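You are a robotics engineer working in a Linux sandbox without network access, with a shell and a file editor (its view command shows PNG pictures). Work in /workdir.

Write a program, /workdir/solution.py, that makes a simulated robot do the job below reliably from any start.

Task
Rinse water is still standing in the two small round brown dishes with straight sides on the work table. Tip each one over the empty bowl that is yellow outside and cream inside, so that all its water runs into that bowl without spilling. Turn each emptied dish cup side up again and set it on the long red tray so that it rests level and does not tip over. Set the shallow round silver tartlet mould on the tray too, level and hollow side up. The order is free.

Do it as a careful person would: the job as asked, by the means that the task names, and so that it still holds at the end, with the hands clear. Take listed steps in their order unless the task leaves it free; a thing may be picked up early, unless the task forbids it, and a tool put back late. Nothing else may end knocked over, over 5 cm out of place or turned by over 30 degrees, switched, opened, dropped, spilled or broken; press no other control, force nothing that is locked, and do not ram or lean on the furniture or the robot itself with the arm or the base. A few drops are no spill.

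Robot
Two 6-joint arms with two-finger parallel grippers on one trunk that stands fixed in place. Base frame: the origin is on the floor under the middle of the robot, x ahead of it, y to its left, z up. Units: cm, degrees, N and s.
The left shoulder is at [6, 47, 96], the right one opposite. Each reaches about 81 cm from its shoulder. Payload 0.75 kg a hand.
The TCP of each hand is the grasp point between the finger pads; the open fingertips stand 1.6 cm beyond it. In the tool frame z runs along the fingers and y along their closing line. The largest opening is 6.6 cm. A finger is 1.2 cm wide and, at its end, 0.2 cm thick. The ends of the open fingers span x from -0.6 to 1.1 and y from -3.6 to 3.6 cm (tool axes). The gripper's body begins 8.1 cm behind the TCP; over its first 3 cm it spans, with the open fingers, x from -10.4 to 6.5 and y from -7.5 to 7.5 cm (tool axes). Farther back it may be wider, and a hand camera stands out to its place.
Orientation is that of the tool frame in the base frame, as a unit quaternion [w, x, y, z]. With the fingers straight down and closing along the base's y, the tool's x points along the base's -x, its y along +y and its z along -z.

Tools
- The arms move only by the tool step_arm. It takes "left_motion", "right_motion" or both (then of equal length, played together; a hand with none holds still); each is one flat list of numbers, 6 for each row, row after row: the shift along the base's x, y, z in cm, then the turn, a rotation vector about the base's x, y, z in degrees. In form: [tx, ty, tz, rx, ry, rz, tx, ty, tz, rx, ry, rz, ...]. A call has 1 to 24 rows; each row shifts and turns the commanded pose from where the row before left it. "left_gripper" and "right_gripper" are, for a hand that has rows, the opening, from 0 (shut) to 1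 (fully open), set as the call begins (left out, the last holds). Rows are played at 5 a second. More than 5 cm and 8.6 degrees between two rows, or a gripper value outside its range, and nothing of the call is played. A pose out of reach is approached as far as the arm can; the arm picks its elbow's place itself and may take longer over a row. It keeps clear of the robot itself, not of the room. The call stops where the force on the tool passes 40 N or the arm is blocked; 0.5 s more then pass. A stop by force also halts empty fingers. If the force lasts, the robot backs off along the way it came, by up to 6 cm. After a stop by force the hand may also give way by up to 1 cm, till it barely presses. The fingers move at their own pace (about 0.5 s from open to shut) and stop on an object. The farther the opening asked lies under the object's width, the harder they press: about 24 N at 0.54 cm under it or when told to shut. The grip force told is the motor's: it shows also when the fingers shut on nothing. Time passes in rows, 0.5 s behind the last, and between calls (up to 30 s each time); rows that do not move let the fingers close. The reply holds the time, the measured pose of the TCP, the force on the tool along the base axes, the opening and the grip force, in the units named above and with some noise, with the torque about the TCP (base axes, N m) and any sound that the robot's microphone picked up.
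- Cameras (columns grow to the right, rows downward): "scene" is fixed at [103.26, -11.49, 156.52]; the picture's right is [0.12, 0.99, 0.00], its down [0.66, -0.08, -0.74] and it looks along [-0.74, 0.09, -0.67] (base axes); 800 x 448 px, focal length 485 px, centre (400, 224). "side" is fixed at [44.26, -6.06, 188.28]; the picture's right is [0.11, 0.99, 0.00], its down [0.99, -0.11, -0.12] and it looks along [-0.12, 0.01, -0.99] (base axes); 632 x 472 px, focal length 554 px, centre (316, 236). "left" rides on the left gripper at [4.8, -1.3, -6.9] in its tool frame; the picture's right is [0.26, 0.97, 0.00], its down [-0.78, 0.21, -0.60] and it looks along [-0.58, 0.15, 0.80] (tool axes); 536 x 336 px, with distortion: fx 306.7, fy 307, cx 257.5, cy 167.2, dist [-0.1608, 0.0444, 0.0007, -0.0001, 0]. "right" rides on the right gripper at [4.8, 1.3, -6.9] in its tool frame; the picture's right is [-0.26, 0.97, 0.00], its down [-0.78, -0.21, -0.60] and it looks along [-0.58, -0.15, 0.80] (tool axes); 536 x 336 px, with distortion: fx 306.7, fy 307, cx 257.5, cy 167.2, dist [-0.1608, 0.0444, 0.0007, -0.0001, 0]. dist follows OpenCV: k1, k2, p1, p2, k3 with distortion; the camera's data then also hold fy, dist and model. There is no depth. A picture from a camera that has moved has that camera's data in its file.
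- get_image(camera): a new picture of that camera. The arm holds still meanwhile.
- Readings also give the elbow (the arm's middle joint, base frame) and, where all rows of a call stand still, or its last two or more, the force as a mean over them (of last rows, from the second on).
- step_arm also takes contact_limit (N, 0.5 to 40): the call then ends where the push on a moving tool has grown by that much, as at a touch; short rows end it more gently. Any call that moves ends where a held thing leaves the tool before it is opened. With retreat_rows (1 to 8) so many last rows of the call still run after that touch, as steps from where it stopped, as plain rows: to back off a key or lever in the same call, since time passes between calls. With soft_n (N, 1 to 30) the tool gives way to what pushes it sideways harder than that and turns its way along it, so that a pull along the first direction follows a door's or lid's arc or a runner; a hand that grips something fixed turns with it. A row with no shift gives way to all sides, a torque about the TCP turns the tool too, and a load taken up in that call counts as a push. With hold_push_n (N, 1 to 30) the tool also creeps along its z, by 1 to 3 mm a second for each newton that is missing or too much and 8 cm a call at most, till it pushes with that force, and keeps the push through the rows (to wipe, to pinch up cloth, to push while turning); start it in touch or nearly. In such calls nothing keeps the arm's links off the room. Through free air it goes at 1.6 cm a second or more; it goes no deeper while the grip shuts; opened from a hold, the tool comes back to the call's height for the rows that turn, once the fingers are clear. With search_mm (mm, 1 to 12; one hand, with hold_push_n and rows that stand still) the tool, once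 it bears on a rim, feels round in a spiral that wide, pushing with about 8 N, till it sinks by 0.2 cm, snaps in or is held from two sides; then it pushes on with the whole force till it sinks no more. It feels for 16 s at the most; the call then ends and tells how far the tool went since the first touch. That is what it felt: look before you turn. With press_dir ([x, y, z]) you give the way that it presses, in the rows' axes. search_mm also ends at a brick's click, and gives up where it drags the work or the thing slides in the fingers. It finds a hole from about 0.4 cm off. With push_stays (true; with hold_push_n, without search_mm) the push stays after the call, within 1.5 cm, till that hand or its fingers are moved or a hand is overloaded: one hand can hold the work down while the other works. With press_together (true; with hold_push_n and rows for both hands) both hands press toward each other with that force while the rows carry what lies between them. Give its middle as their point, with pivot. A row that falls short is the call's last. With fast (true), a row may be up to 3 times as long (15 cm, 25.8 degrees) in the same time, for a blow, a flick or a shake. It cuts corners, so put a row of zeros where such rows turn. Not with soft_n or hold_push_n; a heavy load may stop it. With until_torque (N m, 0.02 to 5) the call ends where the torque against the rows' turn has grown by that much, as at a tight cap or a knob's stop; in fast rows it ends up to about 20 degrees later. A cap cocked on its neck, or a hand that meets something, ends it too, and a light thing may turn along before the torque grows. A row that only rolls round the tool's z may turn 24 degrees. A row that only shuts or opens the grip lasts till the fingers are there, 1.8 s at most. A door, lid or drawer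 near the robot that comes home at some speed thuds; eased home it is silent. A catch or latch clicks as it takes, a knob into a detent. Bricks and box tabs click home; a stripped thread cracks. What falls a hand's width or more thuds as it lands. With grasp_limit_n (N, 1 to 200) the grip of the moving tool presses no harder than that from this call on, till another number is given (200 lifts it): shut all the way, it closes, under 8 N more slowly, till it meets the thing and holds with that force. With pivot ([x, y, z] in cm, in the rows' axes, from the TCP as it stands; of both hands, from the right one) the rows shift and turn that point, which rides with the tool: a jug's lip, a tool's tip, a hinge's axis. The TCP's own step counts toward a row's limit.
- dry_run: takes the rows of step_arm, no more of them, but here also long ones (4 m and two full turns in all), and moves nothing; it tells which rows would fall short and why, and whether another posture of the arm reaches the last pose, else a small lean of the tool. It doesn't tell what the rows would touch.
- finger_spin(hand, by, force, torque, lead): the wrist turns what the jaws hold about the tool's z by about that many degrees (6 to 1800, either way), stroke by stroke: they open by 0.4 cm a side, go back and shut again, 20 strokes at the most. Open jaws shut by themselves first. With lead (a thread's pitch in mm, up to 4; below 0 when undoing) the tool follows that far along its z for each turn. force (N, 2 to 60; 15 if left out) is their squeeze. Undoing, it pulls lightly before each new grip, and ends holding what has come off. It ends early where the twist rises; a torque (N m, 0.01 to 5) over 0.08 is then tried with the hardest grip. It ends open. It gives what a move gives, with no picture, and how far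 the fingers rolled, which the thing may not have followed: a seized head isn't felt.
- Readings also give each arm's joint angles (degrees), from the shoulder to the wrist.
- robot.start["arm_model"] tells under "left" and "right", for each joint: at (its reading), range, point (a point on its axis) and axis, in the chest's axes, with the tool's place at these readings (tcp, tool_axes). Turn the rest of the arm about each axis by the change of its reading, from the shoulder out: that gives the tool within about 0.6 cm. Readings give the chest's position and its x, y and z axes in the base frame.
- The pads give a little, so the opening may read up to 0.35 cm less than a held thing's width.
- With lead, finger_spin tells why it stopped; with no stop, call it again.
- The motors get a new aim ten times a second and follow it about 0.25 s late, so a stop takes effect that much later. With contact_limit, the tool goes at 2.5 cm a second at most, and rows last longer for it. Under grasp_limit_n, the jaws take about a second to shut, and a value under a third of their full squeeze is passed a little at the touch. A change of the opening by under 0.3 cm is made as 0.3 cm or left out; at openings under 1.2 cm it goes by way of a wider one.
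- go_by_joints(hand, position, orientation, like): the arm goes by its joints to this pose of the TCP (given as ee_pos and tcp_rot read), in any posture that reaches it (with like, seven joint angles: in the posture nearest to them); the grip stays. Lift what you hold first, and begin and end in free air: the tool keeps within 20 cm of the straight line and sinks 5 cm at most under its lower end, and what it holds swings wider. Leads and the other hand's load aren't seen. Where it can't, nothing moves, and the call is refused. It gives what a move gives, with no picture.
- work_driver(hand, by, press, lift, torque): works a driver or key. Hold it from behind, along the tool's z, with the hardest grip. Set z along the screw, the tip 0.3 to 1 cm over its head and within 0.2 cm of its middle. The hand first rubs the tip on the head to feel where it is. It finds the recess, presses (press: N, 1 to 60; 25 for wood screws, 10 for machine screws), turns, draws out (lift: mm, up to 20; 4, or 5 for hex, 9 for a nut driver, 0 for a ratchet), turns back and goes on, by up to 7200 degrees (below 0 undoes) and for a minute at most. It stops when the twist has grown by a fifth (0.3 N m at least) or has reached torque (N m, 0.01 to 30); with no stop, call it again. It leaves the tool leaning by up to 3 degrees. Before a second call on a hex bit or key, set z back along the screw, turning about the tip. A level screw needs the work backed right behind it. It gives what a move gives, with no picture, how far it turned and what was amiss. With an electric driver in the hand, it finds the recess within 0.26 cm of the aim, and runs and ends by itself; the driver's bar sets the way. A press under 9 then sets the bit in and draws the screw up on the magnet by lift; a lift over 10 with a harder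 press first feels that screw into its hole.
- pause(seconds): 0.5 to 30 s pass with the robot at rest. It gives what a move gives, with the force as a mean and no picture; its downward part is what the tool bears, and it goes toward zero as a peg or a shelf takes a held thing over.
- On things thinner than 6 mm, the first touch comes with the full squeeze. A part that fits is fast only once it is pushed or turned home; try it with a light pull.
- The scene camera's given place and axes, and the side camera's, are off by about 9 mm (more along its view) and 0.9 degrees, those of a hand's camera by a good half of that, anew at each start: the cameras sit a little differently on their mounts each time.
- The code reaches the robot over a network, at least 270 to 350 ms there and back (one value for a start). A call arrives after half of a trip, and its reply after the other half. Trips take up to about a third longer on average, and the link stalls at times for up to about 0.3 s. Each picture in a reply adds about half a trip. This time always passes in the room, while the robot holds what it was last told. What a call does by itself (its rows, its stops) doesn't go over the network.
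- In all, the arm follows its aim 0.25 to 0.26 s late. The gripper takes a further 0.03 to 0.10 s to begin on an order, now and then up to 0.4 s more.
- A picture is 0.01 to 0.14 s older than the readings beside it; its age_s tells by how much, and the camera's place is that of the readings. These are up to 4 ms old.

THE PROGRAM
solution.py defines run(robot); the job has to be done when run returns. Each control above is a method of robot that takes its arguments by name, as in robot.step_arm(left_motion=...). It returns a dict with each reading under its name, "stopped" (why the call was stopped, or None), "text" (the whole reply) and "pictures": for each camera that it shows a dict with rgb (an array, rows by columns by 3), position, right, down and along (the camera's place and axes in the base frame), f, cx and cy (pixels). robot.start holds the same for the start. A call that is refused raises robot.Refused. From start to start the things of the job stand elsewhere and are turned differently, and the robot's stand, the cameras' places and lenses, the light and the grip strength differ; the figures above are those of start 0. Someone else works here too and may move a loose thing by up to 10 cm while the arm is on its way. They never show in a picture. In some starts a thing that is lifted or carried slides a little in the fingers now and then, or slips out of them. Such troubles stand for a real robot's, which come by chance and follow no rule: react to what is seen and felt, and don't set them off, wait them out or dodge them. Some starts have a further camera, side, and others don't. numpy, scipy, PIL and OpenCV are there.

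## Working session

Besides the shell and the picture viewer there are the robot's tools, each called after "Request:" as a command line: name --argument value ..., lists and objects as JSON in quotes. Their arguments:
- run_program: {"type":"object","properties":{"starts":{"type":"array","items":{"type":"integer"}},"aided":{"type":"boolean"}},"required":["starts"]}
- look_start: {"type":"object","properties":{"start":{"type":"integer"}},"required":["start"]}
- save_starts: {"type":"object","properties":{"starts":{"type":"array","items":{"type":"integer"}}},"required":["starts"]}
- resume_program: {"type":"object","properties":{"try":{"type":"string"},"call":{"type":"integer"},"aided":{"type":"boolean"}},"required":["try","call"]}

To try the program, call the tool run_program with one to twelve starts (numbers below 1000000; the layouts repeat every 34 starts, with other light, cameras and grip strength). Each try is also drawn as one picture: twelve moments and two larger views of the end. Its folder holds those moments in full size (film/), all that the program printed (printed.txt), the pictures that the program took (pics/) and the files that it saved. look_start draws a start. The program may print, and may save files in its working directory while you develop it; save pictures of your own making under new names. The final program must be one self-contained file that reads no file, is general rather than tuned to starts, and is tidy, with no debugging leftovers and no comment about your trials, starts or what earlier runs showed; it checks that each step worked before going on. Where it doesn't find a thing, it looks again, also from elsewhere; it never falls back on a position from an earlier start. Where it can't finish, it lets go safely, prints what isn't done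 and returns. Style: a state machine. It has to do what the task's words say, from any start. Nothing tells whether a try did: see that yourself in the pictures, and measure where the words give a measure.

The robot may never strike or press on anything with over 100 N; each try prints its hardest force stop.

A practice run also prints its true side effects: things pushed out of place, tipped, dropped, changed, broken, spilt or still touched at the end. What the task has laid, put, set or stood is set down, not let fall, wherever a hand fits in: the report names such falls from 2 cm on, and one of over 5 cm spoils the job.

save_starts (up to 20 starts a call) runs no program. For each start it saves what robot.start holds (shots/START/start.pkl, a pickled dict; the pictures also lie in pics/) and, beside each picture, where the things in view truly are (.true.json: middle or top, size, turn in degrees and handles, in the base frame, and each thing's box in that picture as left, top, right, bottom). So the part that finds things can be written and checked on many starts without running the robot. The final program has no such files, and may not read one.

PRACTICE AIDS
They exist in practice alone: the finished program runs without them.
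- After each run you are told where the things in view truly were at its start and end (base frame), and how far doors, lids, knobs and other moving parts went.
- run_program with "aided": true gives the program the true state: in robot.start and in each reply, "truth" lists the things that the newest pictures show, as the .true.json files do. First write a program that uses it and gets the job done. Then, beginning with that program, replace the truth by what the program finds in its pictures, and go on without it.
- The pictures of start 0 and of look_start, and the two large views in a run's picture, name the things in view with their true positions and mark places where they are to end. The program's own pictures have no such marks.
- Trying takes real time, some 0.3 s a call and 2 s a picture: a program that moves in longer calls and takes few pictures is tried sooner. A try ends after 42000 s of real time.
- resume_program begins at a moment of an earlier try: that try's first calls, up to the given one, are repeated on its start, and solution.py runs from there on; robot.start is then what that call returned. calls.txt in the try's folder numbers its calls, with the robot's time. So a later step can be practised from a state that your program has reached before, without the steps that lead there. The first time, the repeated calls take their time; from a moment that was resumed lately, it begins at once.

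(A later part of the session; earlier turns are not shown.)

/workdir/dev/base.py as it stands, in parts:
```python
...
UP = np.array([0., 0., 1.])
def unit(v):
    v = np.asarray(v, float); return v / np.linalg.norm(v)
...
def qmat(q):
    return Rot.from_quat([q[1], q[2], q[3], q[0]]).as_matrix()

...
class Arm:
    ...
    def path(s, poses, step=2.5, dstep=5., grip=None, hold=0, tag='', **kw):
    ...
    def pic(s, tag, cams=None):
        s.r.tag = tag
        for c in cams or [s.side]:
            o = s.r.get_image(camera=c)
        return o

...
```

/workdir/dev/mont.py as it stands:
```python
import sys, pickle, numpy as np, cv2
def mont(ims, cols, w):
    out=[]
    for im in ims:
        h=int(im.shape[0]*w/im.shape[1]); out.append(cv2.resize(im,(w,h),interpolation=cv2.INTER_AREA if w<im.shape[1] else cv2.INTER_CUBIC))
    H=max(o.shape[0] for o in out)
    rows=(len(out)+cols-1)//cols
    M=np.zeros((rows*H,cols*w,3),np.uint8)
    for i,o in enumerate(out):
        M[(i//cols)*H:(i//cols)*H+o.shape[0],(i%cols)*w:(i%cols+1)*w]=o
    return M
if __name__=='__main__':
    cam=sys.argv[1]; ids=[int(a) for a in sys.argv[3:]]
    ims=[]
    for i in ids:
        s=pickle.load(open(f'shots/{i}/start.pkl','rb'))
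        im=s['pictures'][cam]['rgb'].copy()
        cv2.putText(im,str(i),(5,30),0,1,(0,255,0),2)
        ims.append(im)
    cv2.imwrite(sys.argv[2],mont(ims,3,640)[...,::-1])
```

```bash
cd /workdir && python3 - <<'EOF'
import pickle, json, numpy as np, os, collections
ids=sorted(int(d) for d in os.listdir('shots'))
z=collections.Counter(); cams=collections.Counter(); sizes=collections.Counter(); C=[];S=[];H=[]
for i in ids:
    s=pickle.load(open(f'shots/{i}/start.pkl','rb'))
    t=json.load(open(f'shots/{i}/pics/000_scene.true.json'))['things']
    for th in t:
        if 'size' in th: z[(th['name'],tuple(th['size']),tuple(th['foot_top_z']))]+=1
    cams[tuple(sorted((c,p['rgb'].shape) for c,p in s['pictures'].items()))]+=1
    p=s['pictures']['scene']; C.append(np.r_[p['position'],p['f'],np.degrees(np.arcsin(-p['along'][2]))])
    p=s['pictures']['left']; H.append(np.r_[p['f'],p['cx'],p['cy'],p['dist'][:2]])
    if abs(s['right_ee_pos'][1])>15 or s['left_ee_pos'][1]>22: print(i,s['left_ee_pos'],s['left_tcp_rot'],s['right_ee_pos'],s['right_tcp_rot'])
    names=[th['name'] for th in t]
    if names.count('ramekin')<2 or not all(n in names for n in('yellow prep bowl','serving tray','tartlet mould')): print(i,'missing',names)
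print(z);print(cams); print(np.min(C,0),np.max(C,0)); print(np.min(H,0),np.max(H,0))
EOF
```

```text
39 [27.71, 22.05, 114.4] [-0.003, 0.001, 1.0, 0.003] [30.09, -47.03, 115.82] [-0.003, 0.002, 1.0, -0.001]
107 [32.65, 26.14, 112.82] [-0.003, 0.001, 1.0, 0.002] [27.83, -8.32, 110.59] [-0.003, 0.0, 1.0, -0.004]
1025 [28.91, 20.48, 110.77] [-0.003, 0.001, 1.0, 0.002] [30.05, -47.03, 115.83] [-0.004, 0.002, 1.0, -0.001]
Counter({('ramekin', (8.2, 8.2, 4.2), (80.0, 84.2)): 200, ('yellow prep bowl', (14.0, 13.3, 6.1), (80.0, 86.1)): 100, ('serving tray', (19.0, 50.0, 2.8), (80.0, 82.8)): 100, ('tartlet mould', (9.2, 8.0, 1.9), (80.0, 81.9)): 100})
Counter({(('left', (336, 536, 3)), ('right', (336, 536, 3)), ('scene', (448, 800, 3)), ('side', (472, 632, 3))): 100})
[ 34.57       -93.1        144.67       428.7         32.21514962] [139.8        100.17       203.64       615.4         58.59441424]
[ 3.067e+02  2.575e+02  1.672e+02 -1.608e-01  4.440e-02] [ 3.067e+02  2.575e+02  1.672e+02 -1.608e-01  4.440e-02]
```

```bash
cd /workdir && cat > dev/cal.py <<'EOF'
import sys, pickle, numpy as np, cv2
sys.path.insert(0,'dev')
from base import *
from mont import mont
from scipy.optimize import minimize
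from scipy.ndimage import map_coordinates
def proj(pic,P,dR=np.eye(3),dt=0):
    A=np.array([pic['right'],pic['down'],pic['along']])
    c=(P-pic['position'])@A.T
    c=c@dR.T+dt
    x,y=c[...,0]/c[...,2],c[...,1]/c[...,2]
    if 'dist' in pic:
        k1,k2,p1,p2,k3=pic['dist']; r2=x*x+y*y; g=1+k1*r2+k2*r2*r2
        x,y=x*g+2*p1*x*y+p2*(r2+2*x*x),y*g+p1*(r2+2*y*y)+2*p2*x*y
    return np.stack([pic['cx']+pic['f']*x,pic['cy']+pic.get('fy',pic['f'])*y],-1)
def ring(c,r,z,n=90):
    a=np.linspace(0,2*np.pi,n,endpoint=False)
    return np.stack([c[0]+r*np.cos(a),c[1]+r*np.sin(a),np.full(n,z)],-1)
if __name__=='__main__':
    ims=[]
    for run,idx in [('003',[3,6,12,14]),('004',[2,6,9,43,63])]:
        log=pickle.load(open(f'runs/{run}_start0/log.pkl','rb'))
        for i in idx:
            o=log[i][2]; pic=o['pictures']['left']
            im=cv2.resize(pic['rgb'],None,fx=2,fy=2,interpolation=cv2.INTER_CUBIC)
            for t in o['truth']:
                c=t['centre']
                rs={'ramekin':[(4.1,84.2),(3.7,84.2),(3.6,80)],'tartlet mould':[(4.3,81.9),(3.1,80.1)],'yellow prep bowl':[(6.8,86.1)]}.get(t['name'],[])
                for r,z in rs:
                    for u in proj(pic,ring(c,r,z)):
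                        if np.abs(u).max()<2000: cv2.circle(im,tuple(int(v) for v in u*2+0.5),1,(0,255,0),-1)
            for y in(-1,1):
                Rm=qmat(log[i-1][2]['left_tcp_rot']) if 'left_tcp_rot' in log[i-1][2] else None
                if Rm is not None:
                    q=log[i-1][2]
                    for x in (-0.6,0,0.6):
                        u=proj(pic,np.array(q['left_ee_pos'])+Rm@np.array([x,y*q['left_finger_gap']/2,1.6])); cv2.circle(im,tuple(int(v) for v in u*2),3,(0,255,255),-1)
            ims.append(im)
    cv2.imwrite('view/a.jpg',mont(ims,3,660)[...,::-1])
EOF
python3 dev/cal.py
```

```text
(no output)
```

View /workdir/view/a.jpg

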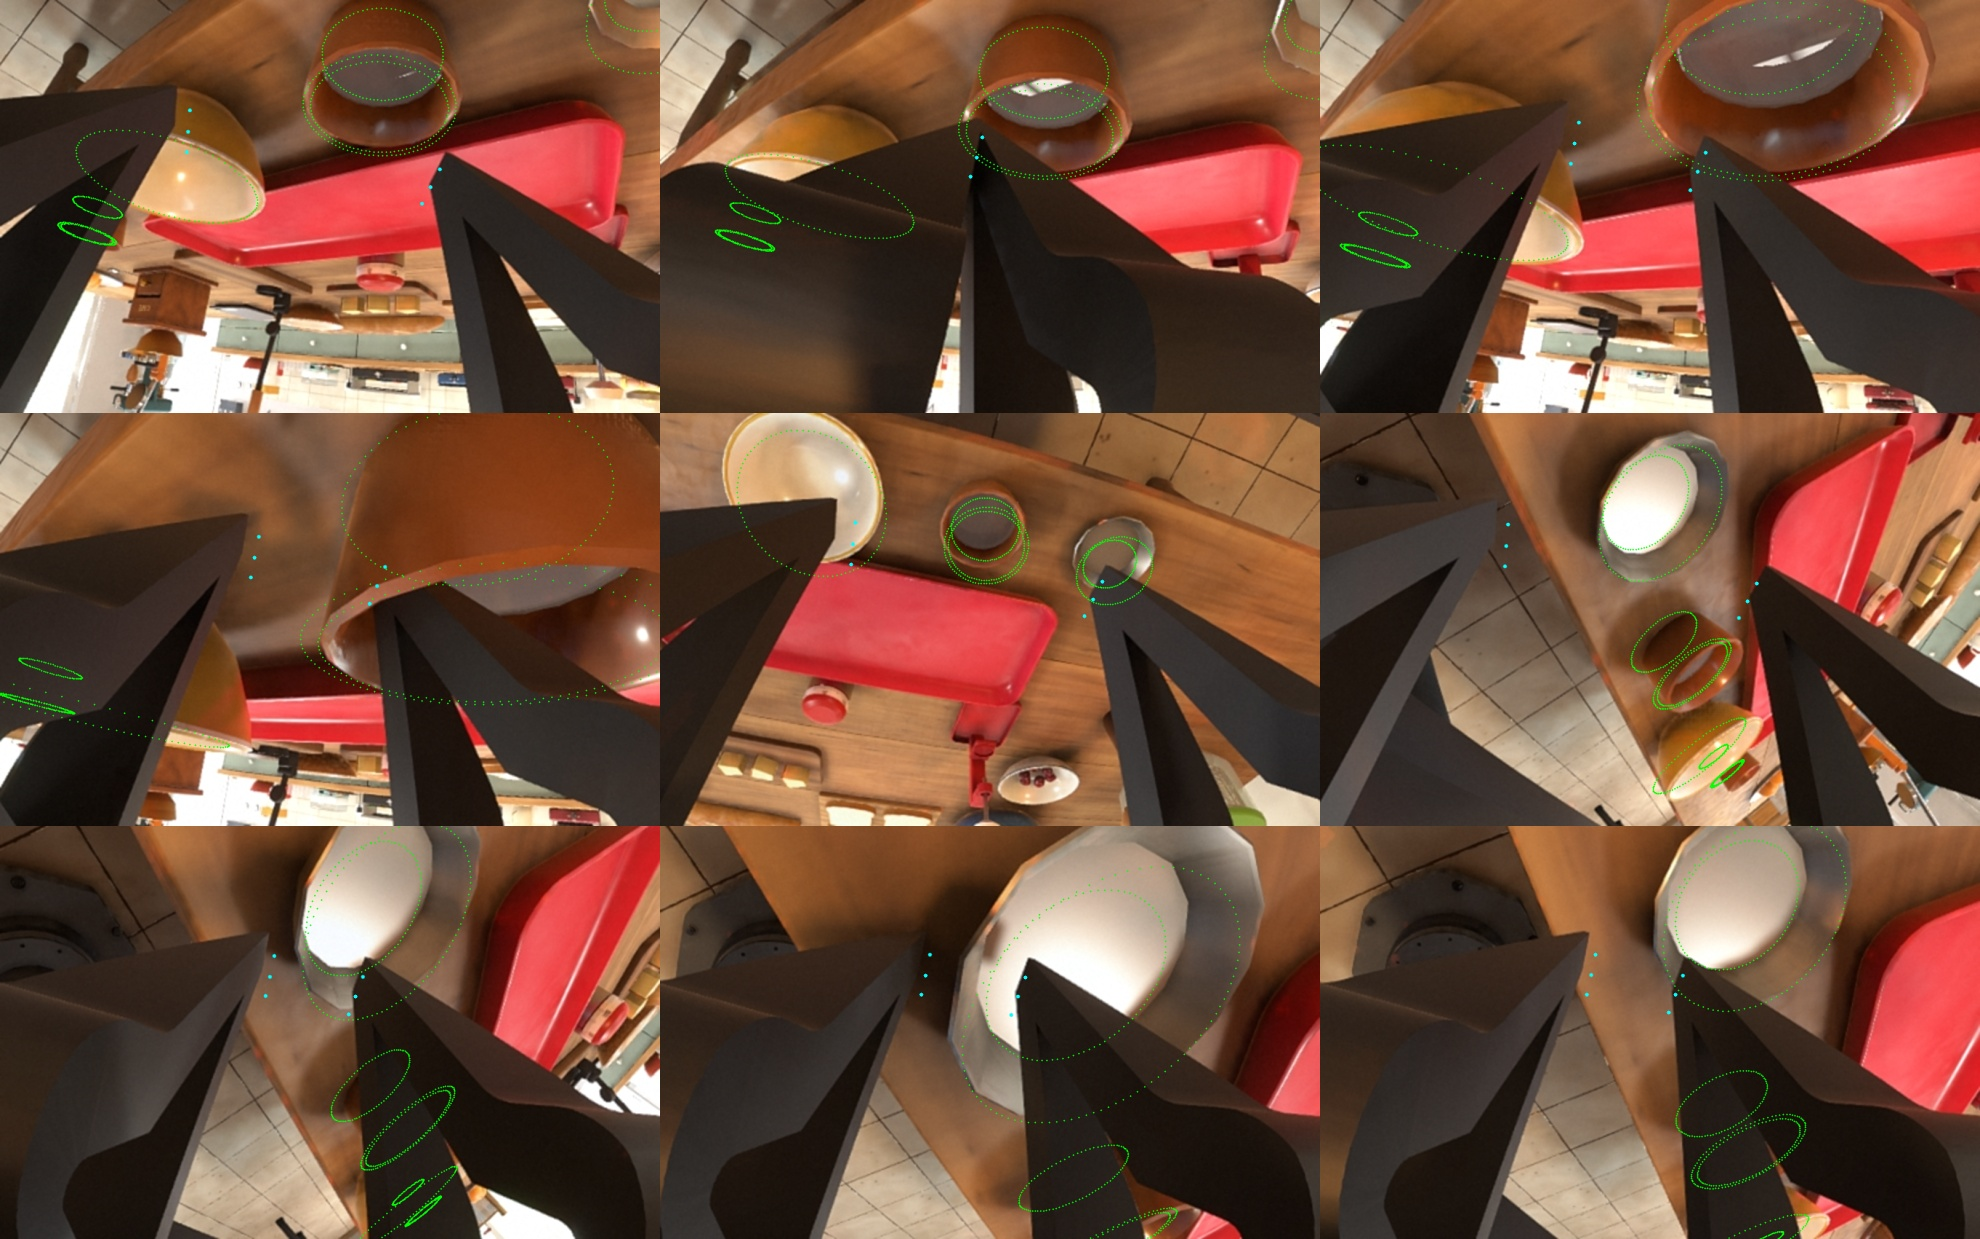

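```bash
cd /workdir && python3 - <<'EOF'
import sys, pickle, numpy as np, cv2, os
sys.path.insert(0,'dev')
from base import *
from mont import mont
ids=sorted(int(d) for d in os.listdir('shots'))
ims=[]
for side in ('left','right'):
    acc=[];rel=[]
    for i in ids:
        s=pickle.load(open(f'shots/{i}/start.pkl','rb')); p=s['pictures'][side]
        acc.append(p['rgb'].astype(float))
        R=qmat(s[side+'_tcp_rot']); rel.append(np.r_[R.T@(p['position']-s[side+'_ee_pos']),R.T@p['along'],R.T@p['right']])
    print(side,np.mean(rel,0).round(3),np.std(rel,0).round(3))
    ims.append(np.mean(acc,0).astype(np.uint8))
    ims+= [acc[k].astype(np.uint8) for k in (3,9,12,20,31)]
cv2.imwrite('view/a.jpg',mont(ims,3,536)[...,::-1])
EOF
```

```text
left [ 4.779 -1.273 -7.02  -0.577  0.153  0.802  0.256  0.967 -0.   ] [0.061 0.057 0.033 0.001 0.001 0.001 0.001 0.    0.001]
right [ 4.786  1.269 -7.013 -0.577 -0.153  0.802 -0.256  0.967  0.   ] [0.052 0.053 0.031 0.001 0.001 0.001 0.001 0.    0.001]
```

View /workdir/view/a.jpg

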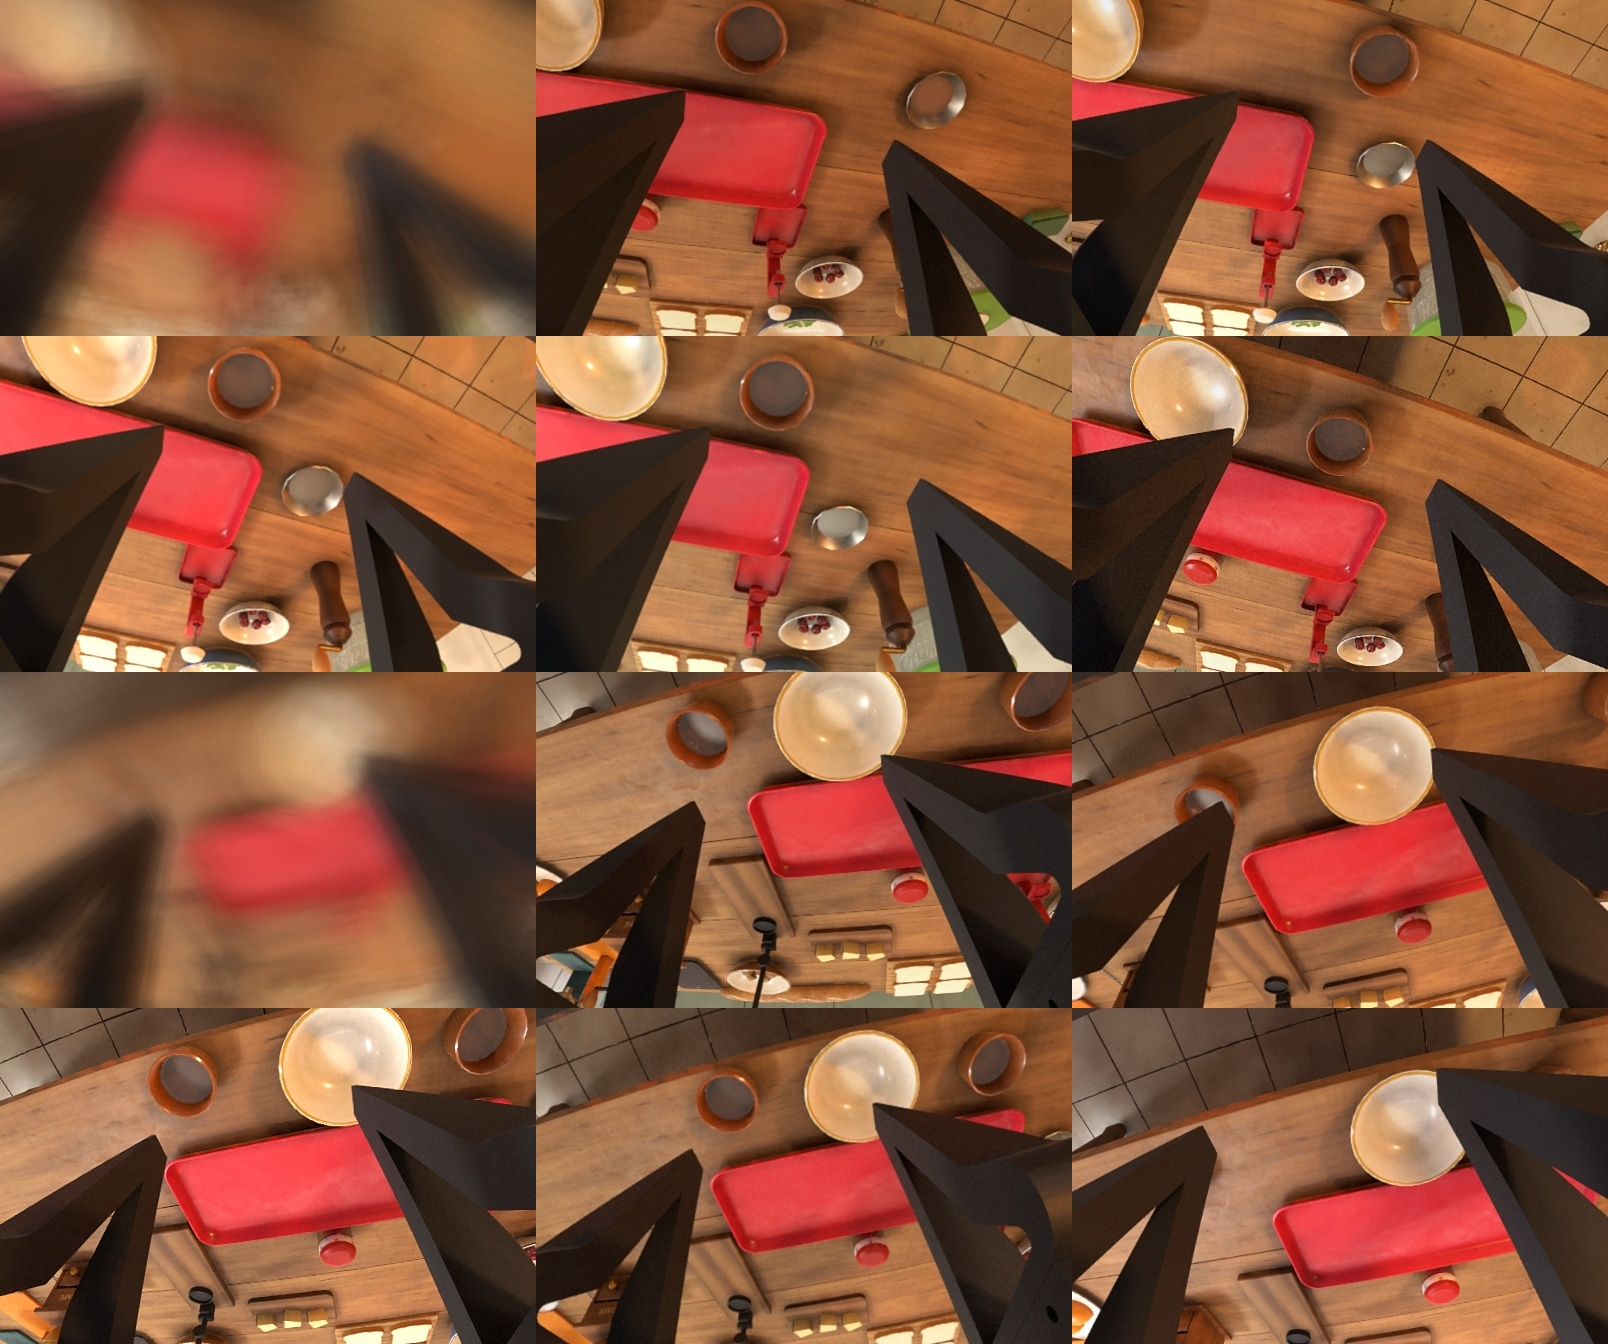

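```bash
cd /workdir && cat > dev/cal2.py <<'EOF'
import sys, pickle, numpy as np, cv2
sys.path.insert(0,'dev')
from base import *
from cal import proj
from mont import mont
from scipy.optimize import minimize
from scipy.ndimage import map_coordinates
def field(rgb,s):
    lab=cv2.cvtColor(rgb.astype(np.float32)/255,cv2.COLOR_RGB2Lab); lab=cv2.GaussianBlur(lab,(0,0),s)
    gx=cv2.Sobel(lab,-1,1,0)/8*s; gy=cv2.Sobel(lab,-1,0,1)/8*s
    a=(gx*gx-gy*gy).sum(-1); b=(2*gx*gy).sum(-1); T=(gx*gx+gy*gy).sum(-1)
    w=np.log1p(np.sqrt(T)/0.7)/(T+1e-6); return a*w,b*w
def circ(c,r,z,n=120):
    a=np.linspace(0,2*np.pi,n,endpoint=False); e=np.stack([np.cos(a),np.sin(a),0*a],-1)
    return np.array([c[0],c[1],z])+r*e, np.cross(UP,e), e
def sc(pic,F,P,Tn,x):
    dR=Rot.from_rotvec(np.radians(x[:3])).as_matrix()
    u=proj(pic,P,dR,x[3:6]); d=proj(pic,P+0.01*Tn,dR,x[3:6])-u; th=np.arctan2(d[:,1],d[:,0])
    g=lambda f: map_coordinates(f,u[:,::-1].T,order=1)
    return -(g(F[0])*np.cos(2*th)+g(F[1])*np.sin(2*th))
def model(pic,objs,S):
    P=[];T=[]
    for n,c in objs:
        v=unit((pic['position']-np.array(c))*[1,1,0])
        if n=='r':
            for r,z in((4.07,84.2),(S[0],84.2)):
                p,t,e=circ(c,r,z);P.append(p);T.append(t)
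            p,t,e=circ(c,S[1],80.05); k=e@v>0.3; P.append(p[k]);T.append(t[k])
        if n=='m':
            p,t,e=circ(c,S[2],81.9);P.append(p);T.append(t)
            p,t,e=circ(c,S[3],80+S[4]);P.append(p);T.append(t)
        if n=='b':
            p,t,e=circ(c,S[5],86.05);P.append(p);T.append(t)
    return np.vstack(P),np.vstack(T)
import json,os
ids=sorted(int(d) for d in os.listdir('shots'))
S0=np.array([3.72,3.6,4.5,3.2,0.1,6.85])
data=[]
rng=np.random.default_rng(0)
for i in ids[:60]:
    s=pickle.load(open(f'shots/{i}/start.pkl','rb')); pic=s['pictures']['side']
    t=json.load(open(f'shots/{i}/pics/000_side.true.json'))['things']
    objs=[({'ram':'r','tar':'m','yel':'b'}[th['name'][:3]],th['centre']) for th in t if th['name'][:3] in('ram','tar','yel')]
    P,T=model(pic,objs,S0); F=field(pic['rgb'],1.5)
    G=[np.r_[0,0,0,a,b,0] for a in np.arange(-4,4.1,.4) for b in np.arange(-4,4.1,.4)]
    x=max(G,key=lambda x:sc(pic,F,P[::3],T[::3],x).mean())
    F=field(pic['rgb'],0.8)
    r=minimize(lambda y:-sc(pic,F,P,T,np.r_[0,0,y]).mean(),x[2:],method='Nelder-Mead',options=dict(initial_simplex=x[2:]+np.vstack([np.zeros(4),np.diag([.5,.2,.2,1])]),xatol=.01,fatol=1e-3))
    data.append((pic,F,objs,np.r_[0,0,r.x],-r.fun))
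print(np.std([d[3] for d in data],0).round(2),np.percentile([d[4] for d in data],[0,10,50]))
for key,z,rs in(('r',84.2,np.arange(3.2,4.5,.1)),('m',81.9,np.arange(2.8,5,.1)),('m',80.1,np.arange(2.8,3.8,.1)),('b',86.1,np.arange(6,7.5,.1))):
    out=[]
    for r in rs:
        out.append(np.mean([sc(pic,F,*circ(c,r,z)[:2],x).mean() for pic,F,objs,x,_ in data for n,c in objs if n==key]))
    print(key,z,' '.join(f'{r:.1f}:{o:.2f}' for r,o in zip(rs,out)))
# close-ups
ims=[]
for run,i,key in [('003',3,'r'),('003',12,'r'),('004',6,'m'),('004',36,'m'),('004',43,'m'),('004',66,'m')]:
    o=pickle.load(open(f'runs/{run}_start0/log.pkl','rb'))[i][2]; pic=o['pictures']['left']
    c=[t['centre'] for t in o['truth'] if t['name'][0]=={'r':'r','m':'t'}[key] and t['centre'][1]>0][0]
    x=np.zeros(6);S=S0.copy(); free=[0,1] if key=='r' else [3]
    for s,sp in((4,1),(2,.5),(1,.2),(1,.1)):
        F=field(pic['rgb'],s); best=None
        def f(y):
            S1=S0.copy(); S1[free]=y[6:]
            dR=Rot.from_rotvec(np.radians(y[:3])).as_matrix(); A=np.array([pic['right'],pic['down'],pic['along']]); cc=A@(c-pic['position'])
            return -sc(pic,F,*model(pic,[(key,c)],S1),np.r_[y[:3],y[3:6]+cc-dR@cc]).mean()+1e-3*(y[:3]**2).sum()
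        y=np.r_[x,S[free]]; sg=np.r_[2,2,2,.5,.5,.5,[.1]*len(free)]*sp
        for it in range(6):
            Y=y+sg*rng.normal(size=(150,len(y))); v=np.array([f(q) for q in Y]); E=Y[np.argsort(v)[:15]]; y=E.mean(0); sg=0.5*sg+0.5*E.std(0)
        x=y[:6];S[free]=y[6:]
    print(run,i,x.round(2),S[free].round(2),round(f(y),2))
    im=cv2.resize(pic['rgb'],None,fx=2,fy=2,interpolation=cv2.INTER_CUBIC)
    dR=Rot.from_rotvec(np.radians(x[:3])).as_matrix(); A=np.array([pic['right'],pic['down'],pic['along']]); cc=A@(c-pic['position'])
    U=proj(pic,model(pic,[(key,c)],S)[0],dR,x[3:6]+cc-dR@cc)*2+.5
    for u in U: cv2.circle(im,tuple(int(v) for v in u),1,(0,255,0),-1)
    h=int(np.ptp(U,axis=0).max()*.6); ims.append(cv2.getRectSubPix(im,(2*h,2*h),tuple(U.mean(0))))
cv2.imwrite('view/a.jpg',mont(ims,3,450)[...,::-1])
EOF
time python3 dev/cal2.py
```

```text
[0.   0.   0.31 0.72 0.83 0.6 ] [1.36509392 1.6822035  1.8210743 ]
r 84.2 3.2:1.48 3.3:1.59 3.4:1.69 3.5:1.78 3.6:1.82 3.7:1.78 3.8:1.67 3.9:1.58 4.0:1.57 4.1:1.57 4.2:1.47 4.3:1.28 4.4:1.02
m 81.9 2.8:1.11 2.9:1.18 3.0:1.23 3.1:1.26 3.2:1.27 3.3:1.25 3.4:1.20 3.5:1.13 3.6:1.04 3.7:0.94 3.8:0.86 3.9:0.88 4.0:1.01 4.1:1.22 4.2:1.43 4.3:1.61 4.4:1.81 4.5:2.00 4.6:2.08 4.7:1.98 4.8:1.75 4.9:1.47
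m 80.1 2.8:0.85 2.9:1.11 3.0:1.41 3.1:1.70 3.2:1.92 3.3:2.02 3.4:1.98 3.5:1.81 3.6:1.58 3.7:1.33
b 86.1 6.0:0.69 6.1:0.87 6.2:1.11 6.3:1.36 6.4:1.59 6.5:1.78 6.6:1.95 6.7:2.14 6.8:2.33 6.9:2.51 7.0:2.63 7.1:2.63 7.2:2.46 7.3:2.11 7.4:1.63
003 3 [ 1.08 -0.73 -1.82  0.2  -0.53  0.13] [4.06 3.59] -1.85
003 12 [ 1.58 -2.27 -1.18  0.41 -0.29 -0.22] [4.07 3.59] -1.32
004 6 [-2.4   0.12 -0.96  0.22 -0.09 -0.55] [3.38] -2.26
004 36 [-2.43  0.93  0.13 -0.21  0.89 -0.24] [3.35] -1.97
004 43 [-0.58  0.39 -0.63  0.03 -0.62 -0.76] [3.43] -1.23
004 66 [-2.09  0.07 -0.71 -0.49  0.92 -0.43] [3.32] -1.89
real	0m13.921s
user	0m13.028s
sys	0m0.842s
```

View /workdir/view/a.jpg

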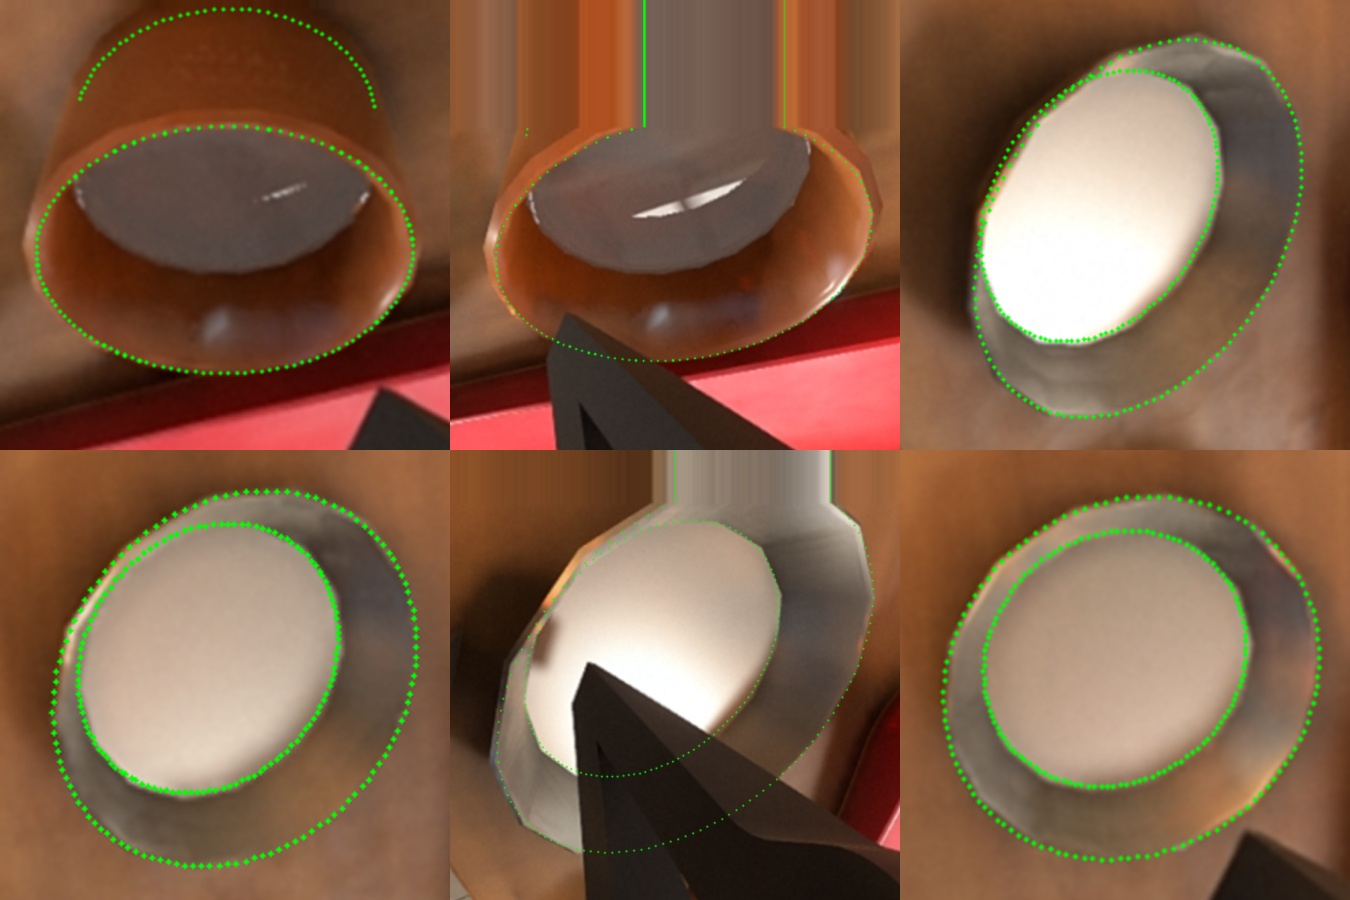

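```bash
cd /workdir && cat > dev/cal3.py <<'EOF'
import sys, pickle, numpy as np, cv2, os
sys.path.insert(0,'dev')
from base import *
from cal import proj
from mont import mont
from scipy.ndimage import map_coordinates
rng=np.random.default_rng(0)
def toolpic(pic,o,side):
    R=qmat(o[side+'_tcp_rot']); p=dict(pic)
    p['position']=R.T@(pic['position']-o[side+'_ee_pos'])
    for k in('right','down','along'): p[k]=R.T@pic[k]
    return p
def samples(G,gap):
    # G: front tip (x,y,z), back tip (x,z), outer end (x,y), inner back end x
    P=[];N=[]
    for s in(-1,1):
        f=np.array([G[0],s*(gap/2+G[1]),G[2]]); b=np.array([G[3],s*(gap/2+G[8]),G[4]]); o=np.array([G[5],s*(gap/2+G[6]),-1.0]); i=np.array([G[7],s*(gap/2+G[9]),-1.0])
        for a,c,n in((o,f,14),(f,b,6),(b,i,14)):
            t=(np.arange(n)+.5)[:,None]/n; P.append(a+(c-a)*t); N.append(np.tile(s*(c-a),(n,1)))
    return np.vstack(P),np.vstack(N)
def score(pic,L,P,T,dt,w):
    u=proj(pic,P+dt[...,None,:]); d=proj(pic,P+0.01*T+dt[...,None,:])-u; d/=np.linalg.norm(d,axis=-1,keepdims=True); n=np.stack([d[...,1],-d[...,0]],-1)
    g=lambda v: map_coordinates(L,[v[...,1],v[...,0]],order=1,mode='nearest')
    return np.tanh((g(u+w*n)-g(u-w*n))/.5).mean(-1)
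def lum(pic,s): return cv2.GaussianBlur(np.log(pic['rgb'].max(-1).astype(np.float32)+15),(0,0),s)
def cem(f,y,sg,it=8,n=200):
    for _ in range(it):
        Y=y+sg*rng.normal(size=(n,len(y))); v=f(Y); E=Y[np.argsort(-v)[:n//10]]; y=E.mean(0); sg=.4*sg+.6*E.std(0)
    return y
data=[]
for i in sorted(int(d) for d in os.listdir('shots'))[:50]:
    s=pickle.load(open(f'shots/{i}/start.pkl','rb'))
    for side in('left','right'): data.append([toolpic(s['pictures'][side],s,side),6.6,np.zeros(3)])
G=np.array([1.1,0.1,1.6,0,1.6,1.3,1.5,-.6,0,0])
sg=None
for rnd in range(3):
    P,T=samples(G,6.6)
    for d in data:
        pic=d[0]; y=np.zeros(3)
        for s,sp in((5,.5),(2,.15),(1,.05)):
            L=lum(pic,s)
            if sg is None: sg=-1
            y=cem(lambda Y:sg*score(pic,L,P,T,Y,s*1.2),y,np.ones(3)*sp,4)
        d[2]=y; 
    D=np.array([d[2] for d in data]); Ls=[lum(d[0],1.5) for d in data]
    v=[sg*score(d[0],L,P,T,d[2],2) for d,L in zip(data,Ls)]
    print(np.median(D,0).round(2),D.std(0).round(2),np.percentile(v,[0,10,50]).round(2))
    m=np.median(D,0)*[1,0,1]
    for d in data: d[2]=d[2]-m
    G[[0,3,5,7]]+=m[0];G[[2,4]]+=m[2]
    G=cem(lambda Y:np.array([np.mean([sg*score(d[0],L,*samples(g,6.6),d[2],2) for d,L in list(zip(data,Ls))[:30]]) for g in Y]),G,np.ones(10)*.12,8,80)
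    print(G.round(2))
ims=[]
log=pickle.load(open('runs/003_start0/log.pkl','rb'))
extra=[[toolpic(log[i][2]['pictures']['left'],log[j][2],'left'),log[j][2]['left_finger_gap'],data[0][2]] for i,j in((6,5),(10,9),(21,20))]
for pic,gap,dt in data[:6]+extra:
    im=pic['rgb'].copy()
    for u in proj(pic,samples(G,gap)[0]+dt): cv2.circle(im,tuple(int(v+.5) for v in u),1,(0,255,0),-1)
    ims.append(im)
cv2.imwrite('view/a.jpg',mont(ims,3,536)[...,::-1])
EOF
time python3 dev/cal3.py
```

```text
[-0.1  -0.04 -0.11] [0.44 0.32 0.49] [0.42 0.64 0.69]
[ 0.85  0.04  1.53 -0.1   1.42  1.24  1.54 -0.66 -0.04  0.06]
[-0.01 -0.02  0.01] [0.45 0.32 0.49] [0.48 0.78 0.83]
[ 0.85  0.03  1.53 -0.11  1.38  1.28  1.41 -0.81 -0.04  0.12]
[ 0.   -0.03  0.02] [0.44 0.33 0.48] [0.42 0.79 0.83]
[ 0.82  0.05  1.62 -0.14  1.37  1.26  1.51 -0.89 -0.03  0.16]
real	0m26.025s
user	0m25.606s
sys	0m0.173s
```

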